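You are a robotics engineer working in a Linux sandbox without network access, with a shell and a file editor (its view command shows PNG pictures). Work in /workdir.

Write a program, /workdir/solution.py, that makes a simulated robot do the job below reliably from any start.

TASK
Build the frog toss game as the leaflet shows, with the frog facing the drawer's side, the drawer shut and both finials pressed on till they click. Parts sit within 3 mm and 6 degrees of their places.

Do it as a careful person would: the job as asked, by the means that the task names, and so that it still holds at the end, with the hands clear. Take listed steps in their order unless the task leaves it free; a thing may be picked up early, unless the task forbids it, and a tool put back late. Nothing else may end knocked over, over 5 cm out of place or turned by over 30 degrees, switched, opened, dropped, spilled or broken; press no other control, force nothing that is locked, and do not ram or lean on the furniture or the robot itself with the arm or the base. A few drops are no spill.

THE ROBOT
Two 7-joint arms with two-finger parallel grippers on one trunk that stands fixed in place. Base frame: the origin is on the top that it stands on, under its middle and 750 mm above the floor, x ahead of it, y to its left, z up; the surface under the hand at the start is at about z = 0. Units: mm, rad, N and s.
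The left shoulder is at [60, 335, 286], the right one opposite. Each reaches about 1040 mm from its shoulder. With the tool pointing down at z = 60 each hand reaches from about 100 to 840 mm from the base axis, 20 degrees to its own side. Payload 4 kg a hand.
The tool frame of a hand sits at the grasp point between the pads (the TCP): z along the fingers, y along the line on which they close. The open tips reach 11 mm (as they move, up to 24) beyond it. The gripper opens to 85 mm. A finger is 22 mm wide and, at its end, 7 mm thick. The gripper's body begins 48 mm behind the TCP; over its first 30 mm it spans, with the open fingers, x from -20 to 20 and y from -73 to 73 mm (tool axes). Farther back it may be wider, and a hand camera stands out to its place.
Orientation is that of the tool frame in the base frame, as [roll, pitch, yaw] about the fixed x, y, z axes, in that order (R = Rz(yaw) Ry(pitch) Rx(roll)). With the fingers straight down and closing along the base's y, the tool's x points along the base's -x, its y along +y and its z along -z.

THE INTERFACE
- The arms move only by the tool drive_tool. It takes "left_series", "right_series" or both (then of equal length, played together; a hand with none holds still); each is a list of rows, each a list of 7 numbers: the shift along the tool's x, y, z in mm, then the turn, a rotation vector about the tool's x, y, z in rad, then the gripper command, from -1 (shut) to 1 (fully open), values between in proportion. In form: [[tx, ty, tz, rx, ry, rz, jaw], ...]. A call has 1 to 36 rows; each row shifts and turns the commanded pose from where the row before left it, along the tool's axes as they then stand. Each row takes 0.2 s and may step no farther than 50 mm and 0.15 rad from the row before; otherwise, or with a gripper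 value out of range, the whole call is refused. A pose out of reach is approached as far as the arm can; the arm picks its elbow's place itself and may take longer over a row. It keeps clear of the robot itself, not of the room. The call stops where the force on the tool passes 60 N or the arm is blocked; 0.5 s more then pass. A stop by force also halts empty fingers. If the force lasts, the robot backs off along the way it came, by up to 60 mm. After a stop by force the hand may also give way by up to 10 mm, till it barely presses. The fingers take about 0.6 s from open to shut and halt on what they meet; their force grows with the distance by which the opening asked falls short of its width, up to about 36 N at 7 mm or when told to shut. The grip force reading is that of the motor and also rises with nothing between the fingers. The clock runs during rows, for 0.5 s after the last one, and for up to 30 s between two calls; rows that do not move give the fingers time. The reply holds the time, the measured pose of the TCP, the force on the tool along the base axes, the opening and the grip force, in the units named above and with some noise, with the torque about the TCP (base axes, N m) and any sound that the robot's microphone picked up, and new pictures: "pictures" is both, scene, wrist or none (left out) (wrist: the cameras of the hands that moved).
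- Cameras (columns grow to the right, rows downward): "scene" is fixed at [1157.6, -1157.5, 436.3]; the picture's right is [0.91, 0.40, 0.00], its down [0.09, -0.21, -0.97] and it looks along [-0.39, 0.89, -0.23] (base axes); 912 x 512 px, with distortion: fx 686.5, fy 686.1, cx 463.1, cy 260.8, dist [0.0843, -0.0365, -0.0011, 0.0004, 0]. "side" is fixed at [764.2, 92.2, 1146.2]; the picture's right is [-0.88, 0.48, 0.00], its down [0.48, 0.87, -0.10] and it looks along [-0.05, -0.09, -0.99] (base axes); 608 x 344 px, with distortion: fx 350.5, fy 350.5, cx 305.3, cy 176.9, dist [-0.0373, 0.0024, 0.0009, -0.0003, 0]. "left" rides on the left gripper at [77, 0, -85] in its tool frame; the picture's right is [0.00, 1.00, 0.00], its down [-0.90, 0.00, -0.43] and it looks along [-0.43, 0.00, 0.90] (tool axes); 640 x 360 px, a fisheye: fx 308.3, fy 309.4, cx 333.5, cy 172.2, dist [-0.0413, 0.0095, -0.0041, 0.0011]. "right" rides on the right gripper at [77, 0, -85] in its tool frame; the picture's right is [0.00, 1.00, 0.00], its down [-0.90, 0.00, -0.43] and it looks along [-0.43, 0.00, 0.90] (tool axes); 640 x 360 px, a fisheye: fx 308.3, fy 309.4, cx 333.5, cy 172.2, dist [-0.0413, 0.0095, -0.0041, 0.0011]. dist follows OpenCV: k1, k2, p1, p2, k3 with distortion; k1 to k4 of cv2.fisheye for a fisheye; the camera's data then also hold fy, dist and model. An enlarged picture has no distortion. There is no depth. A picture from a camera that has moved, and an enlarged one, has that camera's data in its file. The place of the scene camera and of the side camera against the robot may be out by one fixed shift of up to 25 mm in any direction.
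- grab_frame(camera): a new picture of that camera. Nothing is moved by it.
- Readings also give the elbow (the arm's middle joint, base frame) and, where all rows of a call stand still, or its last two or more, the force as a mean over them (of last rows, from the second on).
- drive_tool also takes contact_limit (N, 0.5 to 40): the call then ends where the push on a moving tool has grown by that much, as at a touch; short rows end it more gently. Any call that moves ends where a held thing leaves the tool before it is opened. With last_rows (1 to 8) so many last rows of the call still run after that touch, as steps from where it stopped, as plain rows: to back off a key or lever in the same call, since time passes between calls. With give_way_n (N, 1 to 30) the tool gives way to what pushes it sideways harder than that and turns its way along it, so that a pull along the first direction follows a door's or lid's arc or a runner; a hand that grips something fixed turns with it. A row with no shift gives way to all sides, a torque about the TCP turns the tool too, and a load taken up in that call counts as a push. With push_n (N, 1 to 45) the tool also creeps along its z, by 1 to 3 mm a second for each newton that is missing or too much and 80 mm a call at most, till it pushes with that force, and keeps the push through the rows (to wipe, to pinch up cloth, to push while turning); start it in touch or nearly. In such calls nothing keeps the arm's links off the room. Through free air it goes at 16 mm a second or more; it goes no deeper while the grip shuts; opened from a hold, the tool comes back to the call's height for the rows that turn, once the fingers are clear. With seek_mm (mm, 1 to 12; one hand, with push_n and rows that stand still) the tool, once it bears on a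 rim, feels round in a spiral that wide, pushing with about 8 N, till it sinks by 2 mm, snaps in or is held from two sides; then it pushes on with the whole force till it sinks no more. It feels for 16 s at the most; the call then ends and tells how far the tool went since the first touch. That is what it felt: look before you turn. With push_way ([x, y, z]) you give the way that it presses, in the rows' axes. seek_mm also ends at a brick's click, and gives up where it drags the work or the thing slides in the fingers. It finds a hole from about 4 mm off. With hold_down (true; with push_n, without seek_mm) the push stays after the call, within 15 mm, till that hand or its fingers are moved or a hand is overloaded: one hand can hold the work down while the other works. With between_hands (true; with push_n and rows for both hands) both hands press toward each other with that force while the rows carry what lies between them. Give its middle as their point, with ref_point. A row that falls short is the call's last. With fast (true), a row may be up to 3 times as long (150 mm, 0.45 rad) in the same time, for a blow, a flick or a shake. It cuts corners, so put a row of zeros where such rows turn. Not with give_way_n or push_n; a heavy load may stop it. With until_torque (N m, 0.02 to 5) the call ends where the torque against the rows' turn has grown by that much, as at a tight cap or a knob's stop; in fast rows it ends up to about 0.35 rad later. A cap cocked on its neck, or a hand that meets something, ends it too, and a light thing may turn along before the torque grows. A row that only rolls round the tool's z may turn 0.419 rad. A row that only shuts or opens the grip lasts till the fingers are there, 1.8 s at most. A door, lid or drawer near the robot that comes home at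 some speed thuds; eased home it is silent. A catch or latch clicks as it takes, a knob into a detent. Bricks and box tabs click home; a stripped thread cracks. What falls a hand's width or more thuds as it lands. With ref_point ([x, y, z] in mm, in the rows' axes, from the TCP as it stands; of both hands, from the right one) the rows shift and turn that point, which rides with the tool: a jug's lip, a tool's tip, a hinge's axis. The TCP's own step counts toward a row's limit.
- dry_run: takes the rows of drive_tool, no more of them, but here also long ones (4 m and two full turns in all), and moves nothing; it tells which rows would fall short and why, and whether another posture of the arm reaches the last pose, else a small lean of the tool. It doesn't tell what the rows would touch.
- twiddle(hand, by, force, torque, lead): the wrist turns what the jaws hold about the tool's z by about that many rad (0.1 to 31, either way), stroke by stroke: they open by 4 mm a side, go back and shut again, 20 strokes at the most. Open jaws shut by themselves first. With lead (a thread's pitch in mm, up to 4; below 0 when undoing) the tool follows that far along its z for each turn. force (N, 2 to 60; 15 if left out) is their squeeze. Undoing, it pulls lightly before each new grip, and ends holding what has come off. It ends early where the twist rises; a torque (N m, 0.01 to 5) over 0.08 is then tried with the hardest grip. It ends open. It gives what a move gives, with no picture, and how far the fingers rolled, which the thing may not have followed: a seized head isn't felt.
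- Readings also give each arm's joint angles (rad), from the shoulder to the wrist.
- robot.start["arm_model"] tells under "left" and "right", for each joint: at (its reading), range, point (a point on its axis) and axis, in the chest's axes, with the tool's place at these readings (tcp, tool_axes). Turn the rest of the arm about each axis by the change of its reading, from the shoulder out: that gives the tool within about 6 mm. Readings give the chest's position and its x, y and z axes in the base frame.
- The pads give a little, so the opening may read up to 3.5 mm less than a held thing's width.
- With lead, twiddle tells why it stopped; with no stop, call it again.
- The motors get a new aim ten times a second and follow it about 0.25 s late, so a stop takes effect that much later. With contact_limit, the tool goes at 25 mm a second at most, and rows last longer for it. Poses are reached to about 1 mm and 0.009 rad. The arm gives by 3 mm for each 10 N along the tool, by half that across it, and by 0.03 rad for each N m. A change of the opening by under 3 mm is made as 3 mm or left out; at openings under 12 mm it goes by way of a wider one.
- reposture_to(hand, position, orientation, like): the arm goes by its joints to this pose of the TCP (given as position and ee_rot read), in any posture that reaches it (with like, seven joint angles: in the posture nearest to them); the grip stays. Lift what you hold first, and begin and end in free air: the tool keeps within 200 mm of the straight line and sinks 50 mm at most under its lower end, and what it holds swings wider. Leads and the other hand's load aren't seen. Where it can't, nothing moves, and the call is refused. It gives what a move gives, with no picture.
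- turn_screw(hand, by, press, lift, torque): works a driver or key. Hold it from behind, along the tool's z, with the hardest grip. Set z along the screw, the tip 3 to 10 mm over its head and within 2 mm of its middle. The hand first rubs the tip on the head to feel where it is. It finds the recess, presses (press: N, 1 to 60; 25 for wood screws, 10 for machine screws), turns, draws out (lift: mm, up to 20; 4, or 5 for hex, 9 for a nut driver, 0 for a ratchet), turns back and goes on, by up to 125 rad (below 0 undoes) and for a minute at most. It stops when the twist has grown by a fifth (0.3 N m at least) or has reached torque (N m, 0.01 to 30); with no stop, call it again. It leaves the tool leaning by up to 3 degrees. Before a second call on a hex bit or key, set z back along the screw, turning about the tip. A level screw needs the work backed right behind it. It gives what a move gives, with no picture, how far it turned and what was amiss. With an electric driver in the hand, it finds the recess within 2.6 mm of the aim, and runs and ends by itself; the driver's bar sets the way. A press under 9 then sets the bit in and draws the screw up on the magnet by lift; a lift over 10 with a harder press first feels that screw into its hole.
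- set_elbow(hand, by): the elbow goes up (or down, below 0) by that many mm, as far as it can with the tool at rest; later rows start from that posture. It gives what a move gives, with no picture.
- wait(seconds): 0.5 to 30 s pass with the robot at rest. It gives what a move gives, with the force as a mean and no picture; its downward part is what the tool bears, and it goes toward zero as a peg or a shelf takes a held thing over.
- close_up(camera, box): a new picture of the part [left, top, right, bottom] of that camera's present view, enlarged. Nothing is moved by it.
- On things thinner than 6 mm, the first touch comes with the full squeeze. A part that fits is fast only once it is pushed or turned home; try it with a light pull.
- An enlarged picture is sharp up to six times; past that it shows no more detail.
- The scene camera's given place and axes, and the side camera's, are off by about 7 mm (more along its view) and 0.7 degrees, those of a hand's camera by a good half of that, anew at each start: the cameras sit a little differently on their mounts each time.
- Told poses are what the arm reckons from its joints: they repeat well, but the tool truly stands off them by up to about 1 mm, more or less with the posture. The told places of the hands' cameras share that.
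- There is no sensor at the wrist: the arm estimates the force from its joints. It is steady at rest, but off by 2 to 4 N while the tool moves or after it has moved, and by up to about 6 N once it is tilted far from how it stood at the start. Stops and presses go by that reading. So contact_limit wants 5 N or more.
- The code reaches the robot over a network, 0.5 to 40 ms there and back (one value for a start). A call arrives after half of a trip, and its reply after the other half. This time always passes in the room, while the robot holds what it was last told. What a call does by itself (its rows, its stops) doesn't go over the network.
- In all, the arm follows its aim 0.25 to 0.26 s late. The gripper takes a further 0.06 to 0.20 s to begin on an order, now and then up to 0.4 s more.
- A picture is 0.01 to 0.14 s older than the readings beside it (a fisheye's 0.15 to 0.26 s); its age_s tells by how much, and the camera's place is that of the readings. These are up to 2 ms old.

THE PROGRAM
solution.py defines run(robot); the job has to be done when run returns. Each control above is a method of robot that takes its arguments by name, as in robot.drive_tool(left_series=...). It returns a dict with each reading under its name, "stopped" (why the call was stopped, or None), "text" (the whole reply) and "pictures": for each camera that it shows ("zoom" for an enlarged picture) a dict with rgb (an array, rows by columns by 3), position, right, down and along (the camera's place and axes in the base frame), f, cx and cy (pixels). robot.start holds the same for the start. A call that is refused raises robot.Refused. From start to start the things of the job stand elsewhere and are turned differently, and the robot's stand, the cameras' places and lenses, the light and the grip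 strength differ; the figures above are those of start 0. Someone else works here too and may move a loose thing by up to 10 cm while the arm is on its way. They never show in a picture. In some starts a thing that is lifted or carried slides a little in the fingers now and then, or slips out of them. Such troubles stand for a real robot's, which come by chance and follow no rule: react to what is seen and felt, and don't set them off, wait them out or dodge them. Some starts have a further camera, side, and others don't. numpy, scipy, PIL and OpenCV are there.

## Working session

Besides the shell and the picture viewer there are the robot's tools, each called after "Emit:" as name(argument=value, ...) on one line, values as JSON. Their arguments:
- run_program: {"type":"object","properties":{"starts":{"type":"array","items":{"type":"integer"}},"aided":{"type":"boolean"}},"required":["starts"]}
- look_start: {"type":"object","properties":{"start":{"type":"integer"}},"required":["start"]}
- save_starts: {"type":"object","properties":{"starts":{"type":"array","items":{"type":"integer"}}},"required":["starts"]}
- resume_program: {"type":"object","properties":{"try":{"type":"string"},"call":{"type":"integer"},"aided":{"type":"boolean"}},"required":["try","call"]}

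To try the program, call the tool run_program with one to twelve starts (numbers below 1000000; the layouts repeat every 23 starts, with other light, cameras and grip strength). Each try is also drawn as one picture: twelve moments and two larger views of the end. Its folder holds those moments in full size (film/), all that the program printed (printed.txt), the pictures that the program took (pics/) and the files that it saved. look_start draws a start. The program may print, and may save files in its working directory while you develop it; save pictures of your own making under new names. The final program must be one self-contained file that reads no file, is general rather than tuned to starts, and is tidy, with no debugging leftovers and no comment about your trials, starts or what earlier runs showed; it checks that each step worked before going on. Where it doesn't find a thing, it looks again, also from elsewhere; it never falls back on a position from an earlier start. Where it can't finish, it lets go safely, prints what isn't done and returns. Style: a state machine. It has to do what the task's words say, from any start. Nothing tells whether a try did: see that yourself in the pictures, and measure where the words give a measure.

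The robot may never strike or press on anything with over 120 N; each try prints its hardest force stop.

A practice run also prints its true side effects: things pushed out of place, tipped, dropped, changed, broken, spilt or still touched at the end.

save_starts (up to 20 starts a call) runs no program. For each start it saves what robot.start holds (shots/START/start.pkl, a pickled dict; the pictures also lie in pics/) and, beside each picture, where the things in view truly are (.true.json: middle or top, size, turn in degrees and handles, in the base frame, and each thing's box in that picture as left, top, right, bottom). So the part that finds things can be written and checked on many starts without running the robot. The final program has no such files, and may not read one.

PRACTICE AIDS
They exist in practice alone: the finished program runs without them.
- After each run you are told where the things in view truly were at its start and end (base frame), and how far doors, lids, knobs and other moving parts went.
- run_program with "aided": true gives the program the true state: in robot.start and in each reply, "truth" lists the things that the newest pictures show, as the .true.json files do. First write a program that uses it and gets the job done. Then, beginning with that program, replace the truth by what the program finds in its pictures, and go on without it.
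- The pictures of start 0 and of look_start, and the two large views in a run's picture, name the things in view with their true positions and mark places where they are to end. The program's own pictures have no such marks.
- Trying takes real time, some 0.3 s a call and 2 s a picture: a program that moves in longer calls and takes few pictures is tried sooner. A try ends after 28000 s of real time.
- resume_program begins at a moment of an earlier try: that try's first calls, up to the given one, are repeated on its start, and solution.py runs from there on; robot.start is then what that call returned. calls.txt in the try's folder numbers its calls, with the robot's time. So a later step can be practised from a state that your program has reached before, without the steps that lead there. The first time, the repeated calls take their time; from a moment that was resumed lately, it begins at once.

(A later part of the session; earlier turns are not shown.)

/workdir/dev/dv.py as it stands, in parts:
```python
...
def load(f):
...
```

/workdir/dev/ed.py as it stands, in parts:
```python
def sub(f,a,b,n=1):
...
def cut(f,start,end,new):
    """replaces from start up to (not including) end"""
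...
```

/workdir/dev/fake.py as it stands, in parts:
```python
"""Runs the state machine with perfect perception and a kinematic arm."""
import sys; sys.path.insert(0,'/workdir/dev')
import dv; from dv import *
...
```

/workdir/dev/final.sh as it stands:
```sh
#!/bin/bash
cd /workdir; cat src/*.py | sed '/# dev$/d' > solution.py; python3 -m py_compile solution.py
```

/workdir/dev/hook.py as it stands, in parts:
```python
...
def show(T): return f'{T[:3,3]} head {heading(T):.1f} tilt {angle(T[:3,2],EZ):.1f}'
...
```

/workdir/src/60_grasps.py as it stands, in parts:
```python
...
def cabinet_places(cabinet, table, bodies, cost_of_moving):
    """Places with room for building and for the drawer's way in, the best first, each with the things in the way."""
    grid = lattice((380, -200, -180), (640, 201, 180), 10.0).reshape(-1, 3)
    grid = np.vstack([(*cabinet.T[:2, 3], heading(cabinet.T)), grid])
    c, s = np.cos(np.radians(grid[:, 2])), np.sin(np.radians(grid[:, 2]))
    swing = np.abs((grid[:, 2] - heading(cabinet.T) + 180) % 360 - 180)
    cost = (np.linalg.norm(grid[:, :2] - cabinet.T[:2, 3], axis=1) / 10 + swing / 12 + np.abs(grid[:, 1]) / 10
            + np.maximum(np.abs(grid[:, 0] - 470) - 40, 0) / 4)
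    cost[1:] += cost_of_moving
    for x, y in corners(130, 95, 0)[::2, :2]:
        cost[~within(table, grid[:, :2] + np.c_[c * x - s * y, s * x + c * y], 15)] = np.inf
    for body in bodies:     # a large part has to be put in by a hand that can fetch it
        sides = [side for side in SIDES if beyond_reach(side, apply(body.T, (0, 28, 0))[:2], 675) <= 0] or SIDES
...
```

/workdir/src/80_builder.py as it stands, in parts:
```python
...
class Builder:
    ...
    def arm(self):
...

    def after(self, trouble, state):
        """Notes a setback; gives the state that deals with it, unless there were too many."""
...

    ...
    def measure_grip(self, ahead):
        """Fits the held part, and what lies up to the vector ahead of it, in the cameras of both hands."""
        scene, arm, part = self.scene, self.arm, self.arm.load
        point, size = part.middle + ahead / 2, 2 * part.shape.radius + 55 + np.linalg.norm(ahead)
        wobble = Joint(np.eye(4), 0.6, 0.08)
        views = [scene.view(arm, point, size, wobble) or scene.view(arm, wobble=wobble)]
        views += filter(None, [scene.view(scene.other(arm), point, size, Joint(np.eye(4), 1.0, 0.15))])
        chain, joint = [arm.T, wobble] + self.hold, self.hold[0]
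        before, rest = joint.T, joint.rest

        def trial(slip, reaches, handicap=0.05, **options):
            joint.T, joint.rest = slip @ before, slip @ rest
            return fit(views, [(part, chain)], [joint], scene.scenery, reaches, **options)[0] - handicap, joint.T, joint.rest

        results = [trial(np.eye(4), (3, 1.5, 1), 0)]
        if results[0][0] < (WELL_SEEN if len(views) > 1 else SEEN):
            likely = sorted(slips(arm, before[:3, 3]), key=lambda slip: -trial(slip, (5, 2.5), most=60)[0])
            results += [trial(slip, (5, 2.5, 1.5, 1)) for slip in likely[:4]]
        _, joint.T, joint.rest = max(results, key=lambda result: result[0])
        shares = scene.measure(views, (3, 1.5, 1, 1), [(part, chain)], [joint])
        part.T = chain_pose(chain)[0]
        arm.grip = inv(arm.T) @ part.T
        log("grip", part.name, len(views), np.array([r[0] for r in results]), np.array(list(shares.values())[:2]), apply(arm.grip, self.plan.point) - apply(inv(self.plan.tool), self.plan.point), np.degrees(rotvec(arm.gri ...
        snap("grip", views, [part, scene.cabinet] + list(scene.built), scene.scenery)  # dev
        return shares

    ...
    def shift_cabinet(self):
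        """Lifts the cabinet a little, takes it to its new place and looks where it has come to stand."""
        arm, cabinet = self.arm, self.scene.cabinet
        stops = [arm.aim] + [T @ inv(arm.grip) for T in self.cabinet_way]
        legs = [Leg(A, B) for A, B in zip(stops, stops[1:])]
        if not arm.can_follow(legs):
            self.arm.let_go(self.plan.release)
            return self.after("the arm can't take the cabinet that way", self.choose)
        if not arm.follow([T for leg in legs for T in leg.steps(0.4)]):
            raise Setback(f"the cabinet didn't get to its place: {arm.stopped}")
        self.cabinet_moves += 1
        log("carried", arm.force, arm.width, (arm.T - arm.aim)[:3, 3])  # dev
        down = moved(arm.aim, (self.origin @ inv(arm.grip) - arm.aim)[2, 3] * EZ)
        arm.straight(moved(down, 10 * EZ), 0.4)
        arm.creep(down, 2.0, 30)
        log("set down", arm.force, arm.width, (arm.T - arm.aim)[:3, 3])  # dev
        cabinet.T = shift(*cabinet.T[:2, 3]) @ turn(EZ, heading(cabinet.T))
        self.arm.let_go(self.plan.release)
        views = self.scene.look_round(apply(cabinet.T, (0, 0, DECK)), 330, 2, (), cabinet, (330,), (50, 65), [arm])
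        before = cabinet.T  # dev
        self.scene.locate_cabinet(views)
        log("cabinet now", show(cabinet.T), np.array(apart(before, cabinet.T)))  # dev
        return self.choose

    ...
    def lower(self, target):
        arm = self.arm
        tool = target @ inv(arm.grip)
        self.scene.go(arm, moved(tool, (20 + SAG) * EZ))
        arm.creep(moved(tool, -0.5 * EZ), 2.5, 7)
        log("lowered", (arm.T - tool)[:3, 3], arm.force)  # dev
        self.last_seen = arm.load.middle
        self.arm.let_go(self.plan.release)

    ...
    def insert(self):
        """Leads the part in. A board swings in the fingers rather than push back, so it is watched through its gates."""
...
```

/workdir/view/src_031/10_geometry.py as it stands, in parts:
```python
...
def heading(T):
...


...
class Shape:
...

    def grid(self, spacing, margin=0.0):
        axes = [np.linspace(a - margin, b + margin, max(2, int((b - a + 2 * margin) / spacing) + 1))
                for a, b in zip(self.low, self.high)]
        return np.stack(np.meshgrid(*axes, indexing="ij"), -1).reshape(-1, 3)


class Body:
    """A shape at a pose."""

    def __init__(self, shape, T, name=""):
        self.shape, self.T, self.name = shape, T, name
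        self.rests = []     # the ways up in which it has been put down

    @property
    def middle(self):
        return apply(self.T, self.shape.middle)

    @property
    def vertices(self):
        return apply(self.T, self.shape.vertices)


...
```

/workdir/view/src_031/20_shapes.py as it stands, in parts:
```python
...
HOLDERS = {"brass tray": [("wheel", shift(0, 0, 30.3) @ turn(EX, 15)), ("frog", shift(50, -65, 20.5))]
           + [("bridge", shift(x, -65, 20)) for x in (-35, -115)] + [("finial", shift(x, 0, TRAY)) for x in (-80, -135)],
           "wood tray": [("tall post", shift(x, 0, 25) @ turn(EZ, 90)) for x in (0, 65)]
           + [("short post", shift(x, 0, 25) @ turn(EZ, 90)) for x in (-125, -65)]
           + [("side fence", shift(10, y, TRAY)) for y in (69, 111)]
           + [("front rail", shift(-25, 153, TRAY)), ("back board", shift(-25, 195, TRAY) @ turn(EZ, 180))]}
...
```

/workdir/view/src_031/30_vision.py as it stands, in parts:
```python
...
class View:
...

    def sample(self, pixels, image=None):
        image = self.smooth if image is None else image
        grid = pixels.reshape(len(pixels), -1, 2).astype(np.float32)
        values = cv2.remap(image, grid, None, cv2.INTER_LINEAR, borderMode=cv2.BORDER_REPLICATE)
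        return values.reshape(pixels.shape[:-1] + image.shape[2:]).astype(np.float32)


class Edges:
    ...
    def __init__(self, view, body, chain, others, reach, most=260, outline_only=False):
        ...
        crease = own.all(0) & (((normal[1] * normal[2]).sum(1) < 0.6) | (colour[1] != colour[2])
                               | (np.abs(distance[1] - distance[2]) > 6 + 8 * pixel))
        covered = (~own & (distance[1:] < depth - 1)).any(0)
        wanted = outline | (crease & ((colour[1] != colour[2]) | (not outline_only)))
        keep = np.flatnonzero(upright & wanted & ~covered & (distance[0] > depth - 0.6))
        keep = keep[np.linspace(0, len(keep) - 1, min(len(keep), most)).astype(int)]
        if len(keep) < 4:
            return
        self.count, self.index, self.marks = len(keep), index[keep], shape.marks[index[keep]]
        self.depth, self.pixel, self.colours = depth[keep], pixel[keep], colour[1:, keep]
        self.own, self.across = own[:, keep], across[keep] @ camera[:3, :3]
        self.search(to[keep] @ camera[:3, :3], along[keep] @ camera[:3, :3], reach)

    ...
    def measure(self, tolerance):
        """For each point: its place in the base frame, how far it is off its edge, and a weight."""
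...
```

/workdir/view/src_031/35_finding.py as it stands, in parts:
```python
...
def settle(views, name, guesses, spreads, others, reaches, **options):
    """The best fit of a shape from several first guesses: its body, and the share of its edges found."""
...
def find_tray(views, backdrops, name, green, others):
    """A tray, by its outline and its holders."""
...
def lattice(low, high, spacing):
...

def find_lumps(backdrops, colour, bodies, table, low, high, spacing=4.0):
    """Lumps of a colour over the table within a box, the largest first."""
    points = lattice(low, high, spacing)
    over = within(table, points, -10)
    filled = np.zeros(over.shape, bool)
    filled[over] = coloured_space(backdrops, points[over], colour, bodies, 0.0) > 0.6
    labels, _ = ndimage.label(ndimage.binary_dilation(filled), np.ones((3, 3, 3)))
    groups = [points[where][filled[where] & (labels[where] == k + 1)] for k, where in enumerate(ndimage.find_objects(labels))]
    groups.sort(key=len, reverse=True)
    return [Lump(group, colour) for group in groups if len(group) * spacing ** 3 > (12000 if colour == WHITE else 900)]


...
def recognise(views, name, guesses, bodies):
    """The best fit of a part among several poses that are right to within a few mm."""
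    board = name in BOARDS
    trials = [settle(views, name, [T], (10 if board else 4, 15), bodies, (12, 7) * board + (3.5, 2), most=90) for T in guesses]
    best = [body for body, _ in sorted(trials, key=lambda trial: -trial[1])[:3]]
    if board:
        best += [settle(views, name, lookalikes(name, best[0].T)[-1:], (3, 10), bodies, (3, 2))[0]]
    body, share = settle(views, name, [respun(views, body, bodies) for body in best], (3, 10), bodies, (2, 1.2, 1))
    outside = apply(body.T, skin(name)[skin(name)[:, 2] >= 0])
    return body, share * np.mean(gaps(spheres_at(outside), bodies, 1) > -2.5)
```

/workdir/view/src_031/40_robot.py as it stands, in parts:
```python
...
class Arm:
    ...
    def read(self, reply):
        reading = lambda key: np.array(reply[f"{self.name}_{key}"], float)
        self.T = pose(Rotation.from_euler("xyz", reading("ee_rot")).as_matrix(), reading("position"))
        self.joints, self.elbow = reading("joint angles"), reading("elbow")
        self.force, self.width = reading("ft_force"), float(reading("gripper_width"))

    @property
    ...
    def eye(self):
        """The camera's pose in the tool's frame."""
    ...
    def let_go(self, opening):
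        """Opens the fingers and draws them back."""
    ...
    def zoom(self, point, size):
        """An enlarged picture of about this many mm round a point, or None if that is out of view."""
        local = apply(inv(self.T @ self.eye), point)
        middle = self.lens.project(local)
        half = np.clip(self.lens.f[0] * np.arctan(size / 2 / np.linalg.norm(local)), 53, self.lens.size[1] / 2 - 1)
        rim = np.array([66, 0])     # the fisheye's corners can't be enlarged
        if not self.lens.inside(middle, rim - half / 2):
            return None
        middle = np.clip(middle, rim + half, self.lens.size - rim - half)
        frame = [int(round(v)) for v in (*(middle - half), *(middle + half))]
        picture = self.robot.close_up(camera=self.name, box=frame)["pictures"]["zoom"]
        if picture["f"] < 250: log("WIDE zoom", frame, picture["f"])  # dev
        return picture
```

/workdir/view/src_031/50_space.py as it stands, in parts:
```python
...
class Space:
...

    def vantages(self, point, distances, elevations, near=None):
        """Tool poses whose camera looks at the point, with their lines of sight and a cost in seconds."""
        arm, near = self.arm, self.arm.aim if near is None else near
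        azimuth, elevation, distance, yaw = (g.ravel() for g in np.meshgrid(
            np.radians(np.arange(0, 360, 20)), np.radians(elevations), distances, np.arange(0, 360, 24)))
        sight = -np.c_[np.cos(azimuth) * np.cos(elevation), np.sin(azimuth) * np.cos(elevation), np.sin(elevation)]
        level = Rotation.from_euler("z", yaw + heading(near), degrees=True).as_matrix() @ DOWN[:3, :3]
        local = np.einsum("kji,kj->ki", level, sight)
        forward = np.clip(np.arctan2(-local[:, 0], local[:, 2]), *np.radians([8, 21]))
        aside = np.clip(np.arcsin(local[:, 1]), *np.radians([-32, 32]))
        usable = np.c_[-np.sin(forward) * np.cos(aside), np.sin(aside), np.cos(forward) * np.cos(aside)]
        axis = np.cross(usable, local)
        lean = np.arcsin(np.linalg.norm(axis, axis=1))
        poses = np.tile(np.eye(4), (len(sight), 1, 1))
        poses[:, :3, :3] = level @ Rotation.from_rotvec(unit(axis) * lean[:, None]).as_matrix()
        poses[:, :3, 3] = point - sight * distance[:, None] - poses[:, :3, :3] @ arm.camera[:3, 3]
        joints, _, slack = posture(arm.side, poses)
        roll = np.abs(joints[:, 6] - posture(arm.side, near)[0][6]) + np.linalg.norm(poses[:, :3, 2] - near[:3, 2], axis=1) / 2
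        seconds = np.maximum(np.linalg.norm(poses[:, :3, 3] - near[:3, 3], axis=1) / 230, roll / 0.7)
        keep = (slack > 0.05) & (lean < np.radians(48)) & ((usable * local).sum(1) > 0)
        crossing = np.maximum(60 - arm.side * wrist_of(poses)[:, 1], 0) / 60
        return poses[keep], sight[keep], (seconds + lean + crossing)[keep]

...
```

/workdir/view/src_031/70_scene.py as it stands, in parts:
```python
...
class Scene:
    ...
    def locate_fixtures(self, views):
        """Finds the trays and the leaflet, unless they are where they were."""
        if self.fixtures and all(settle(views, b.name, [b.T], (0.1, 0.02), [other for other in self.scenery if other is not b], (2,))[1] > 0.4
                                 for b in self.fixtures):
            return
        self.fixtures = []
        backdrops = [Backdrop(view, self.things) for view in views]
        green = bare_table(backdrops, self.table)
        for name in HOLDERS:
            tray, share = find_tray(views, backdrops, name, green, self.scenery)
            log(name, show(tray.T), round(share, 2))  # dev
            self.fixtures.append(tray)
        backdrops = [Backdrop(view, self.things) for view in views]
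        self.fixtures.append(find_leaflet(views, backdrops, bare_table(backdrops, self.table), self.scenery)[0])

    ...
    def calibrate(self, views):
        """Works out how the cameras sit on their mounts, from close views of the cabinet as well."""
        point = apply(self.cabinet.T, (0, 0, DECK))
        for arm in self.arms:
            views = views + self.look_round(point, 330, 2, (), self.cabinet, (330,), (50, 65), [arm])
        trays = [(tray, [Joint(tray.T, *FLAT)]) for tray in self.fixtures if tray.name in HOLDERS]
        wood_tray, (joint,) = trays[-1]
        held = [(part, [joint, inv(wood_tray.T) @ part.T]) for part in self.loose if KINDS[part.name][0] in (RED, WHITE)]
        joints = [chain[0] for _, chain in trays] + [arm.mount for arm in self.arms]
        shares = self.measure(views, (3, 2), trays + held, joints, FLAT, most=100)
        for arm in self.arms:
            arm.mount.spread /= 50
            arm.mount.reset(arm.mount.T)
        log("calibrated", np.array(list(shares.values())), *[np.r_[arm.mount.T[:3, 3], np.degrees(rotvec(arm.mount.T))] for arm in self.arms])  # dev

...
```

```bash
cd /workdir; cp -r src view/src_032; cat > /tmp/e.py <<'E'
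import sys; sys.path.insert(0,'/workdir/dev')
from ed import *
cut('10','\n    def grid(self, spacing','\n\nclass Body:','')
sub('30','self.count, self.index, self.marks = len(keep), index[keep], shape.marks[index[keep]]','self.count, self.marks = len(keep), shape.marks[index[keep]]\n        self.index = index[keep]  # dev')
sub('30','''    def sample(self, pixels, image=None):
        image = self.smooth if image is None else image
''','''    def sample(self, pixels):
''')
sub('30','values = cv2.remap(image, grid, None,','values = cv2.remap(self.smooth, grid, None,')
sub('30','values.reshape(pixels.shape[:-1] + image.shape[2:])','values.reshape(pixels.shape[:-1] + self.smooth.shape[2:])')
sub('40','''        self.force, self.width = reading("ft_force"), float(reading("gripper_width"))
''','''        self.width = float(reading("gripper_width"))
        self.force = reading("ft_force")  # dev
''')
sub('50','def vantages(self, point, distances, elevations, near=None):','def vantages(self, point, distances, elevations):')
sub('50','arm, near = self.arm, self.arm.aim if near is None else near','arm, near = self.arm, self.arm.aim')
sub('70','''        for name in HOLDERS:
            tray, share = find_tray(views, backdrops, name, green, self.scenery)
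            log(name, show(tray.T), round(share, 2))  # dev
            self.fixtures.append(tray)
''','''        for name in HOLDERS:
            self.fixtures.append(find_tray(views, backdrops, name, green, self.scenery)[0])
            log(name, show(self.fixtures[-1].T))  # dev
''')
sub('70','shares = self.measure(views, (3, 2), trays + held','self.measure(views, (3, 2), trays + held')
sub('70','log("calibrated", np.array(list(shares.values())), ','log("calibrated", ')
sub('35','def find_lumps(backdrops, colour, bodies, table, low, high, spacing=4.0):','def find_lumps(backdrops, colour, bodies, table, low, high):')
sub('35','''    points = lattice(low, high, spacing)
    over =''','''    points = lattice(low, high, 4.0)
    over =''')
sub('35','len(group) * spacing ** 3 > (12000','len(group) * 4.0 ** 3 > (12000')
sub('35','''    trials = [settle(''','''    fits = [settle(''')
sub('35','sorted(trials, key=lambda trial: -trial[1])','sorted(fits, key=lambda result: -result[1])')
sub('80','def trial(slip,','def fitted(slip,')
sub('80','results = [trial(np.eye(4)','results = [fitted(np.eye(4)')
sub('80','-trial(slip, (5, 2.5), most=60)','-fitted(slip, (5, 2.5), most=60)')
sub('80','[trial(slip, (5, 2.5, 1.5, 1))','[fitted(slip, (5, 2.5, 1.5, 1))')
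sub('80','self.arm.let_go(self.plan.release)\n            return self.after("the arm','arm.let_go(self.plan.release)\n            return self.after("the arm')
sub('80','''heading(cabinet.T))
        self.arm.let_go(''','''heading(cabinet.T))
        arm.let_go(''')
sub('80','''arm.load.middle
        self.arm.let_go(''','''arm.load.middle
        arm.let_go(''')
sub('40','''        picture = self.robot.close_up(camera=self.name, box=frame)["pictures"]["zoom"]
''','''        return self.robot.close_up(camera=self.name, box=frame)["pictures"]["zoom"]
''')
E
python3 /tmp/e.py; tail -5 src/40_robot.py | cut -c1-120; grep -n "\.sample(" src/*.py | cut -c1-150; sed -n '/def recognise/,$p' src/35_finding.py; sed -n '/class View/,/class Edges/p' src/30_vision.py
```

```text
        middle = np.clip(middle, rim + half, self.lens.size - rim - half)
        frame = [int(round(v)) for v in (*(middle - half), *(middle + half))]
        return self.robot.close_up(camera=self.name, box=frame)["pictures"]["zoom"]
        if picture["f"] < 250: log("WIDE zoom", frame, picture["f"])  # dev
        return picture
src/30_vision.py:179:        rgb = sum(self.view.sample(p) for p in pixels) / 3
src/35_finding.py:22:        light, tray = view.sample(pixels).sum(-1), self.colour == BROWN
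src/35_finding.py:260:        red += matches(view.sample(pixels), RED) @ ((np.abs(depth - np.linalg.norm(to, axis=1)) < 1.5) & view.lens.inside(pixels
src/35_finding.py:275:            light = view.sample(pixels[:, shown]).sum(-1) + 30
def recognise(views, name, guesses, bodies):
    """The best fit of a part among several poses that are right to within a few mm."""
    board = name in BOARDS
    fits = [settle(views, name, [T], (10 if board else 4, 15), bodies, (12, 7) * board + (3.5, 2), most=90) for T in guesses]
    best = [body for body, _ in sorted(fits, key=lambda result: -result[1])[:3]]
    if board:
        best += [settle(views, name, lookalikes(name, best[0].T)[-1:], (3, 10), bodies, (3, 2))[0]]
    body, share = settle(views, name, [respun(views, body, bodies) for body in best], (3, 10), bodies, (2, 1.2, 1))
    outside = apply(body.T, skin(name)[skin(name)[:, 2] >= 0])
    return body, share * np.mean(gaps(spheres_at(outside), bodies, 1) > -2.5)
class View:
    """A picture, the chain of poses that leads to its camera, and the robot's own parts in it."""

    def __init__(self, picture, chain, robot_parts=()):
        self.lens, self.rgb, self.chain = Lens(picture), picture["rgb"], chain
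        self.robot_parts = list(robot_parts)
        self.smooth = cv2.GaussianBlur(self.rgb, (0, 0), 0.8)

    @property
    def T(self):
        return chain_pose(self.chain)[0]

    def project(self, points):
        return self.lens.project(apply(inv(self.T), points))

    def sample(self, pixels):
        grid = pixels.reshape(len(pixels), -1, 2).astype(np.float32)
        values = cv2.remap(self.smooth, grid, None, cv2.INTER_LINEAR, borderMode=cv2.BORDER_REPLICATE)
        return values.reshape(pixels.shape[:-1] + self.smooth.shape[2:]).astype(np.float32)


class Edges:
```

```bash
cd /workdir; head -n -2 src/40_robot.py > /tmp/x && cp /tmp/x src/40_robot.py; tail -3 src/40_robot.py; sed -i 's/pixels.shape\[:-1\] + self.smooth.shape\[2:\]/pixels.shape[:-1] + (3,)/' src/30_vision.py; dev/final.sh; python3 dev/unused.py; python3 /tmp/m.py; time T=280 W=200 dev/all.sh 2 15 9 20
```

```text
        middle = np.clip(middle, rim + half, self.lens.size - rim - half)
        frame = [int(round(v)) for v in (*(middle - half), *(middle + half))]
        return self.robot.close_up(camera=self.name, box=frame)["pictures"]["zoom"]
longest line 146
== 15: cab [431. -53.],15 -> [410. -90.],140 rows 3170 dry 74 cpu 22 rests [] nowatch 0 []
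      The game is built. x1 | raise x2
== 2: cab [461.  22.],10 -> [450.  10.],-20 rows 3024 dry 73 cpu 33 rests [] nowatch 0 []
      The game is built. x1 | raise x3
== 20: cab [485.  50.],167 -> [470.  20.],0 rows 3600 dry 90 cpu 67 rests ['drawer', 'short post', 'short post'] nowatch 0 ['plan_step/short post 20s', 'plan_step/finial 12s']
      The game is built. x1 | raise x1
== 9: cab [599.  51.],-13 -> [500.  80.],10 rows 3678 dry 94 cpu 78 rests ['drawer', 'frog', 'bridge', 'bridge', 'bridge'] nowatch 0 ['plan_step/bridge 14s', 'plan_step/finial 12s']
      The game is built. x1
real	1m41.160s
user	3m17.947s
sys	0m2.223s
```

```bash
cd /workdir; dev/final.sh; rm -rf view/src_033; cp -r src view/src_033; cp solution.py view/solution_033.py; md5sum solution.py; grep -c "dev$" solution.py; tail -5 solution.py
```

```text
ee6eae4a3593f73b4b583e76547909ce  solution.py
0
        print("Not done: " + ", ".join(undone) if undone else "The game is built.")


def run(robot):
    Builder(robot).run()
```

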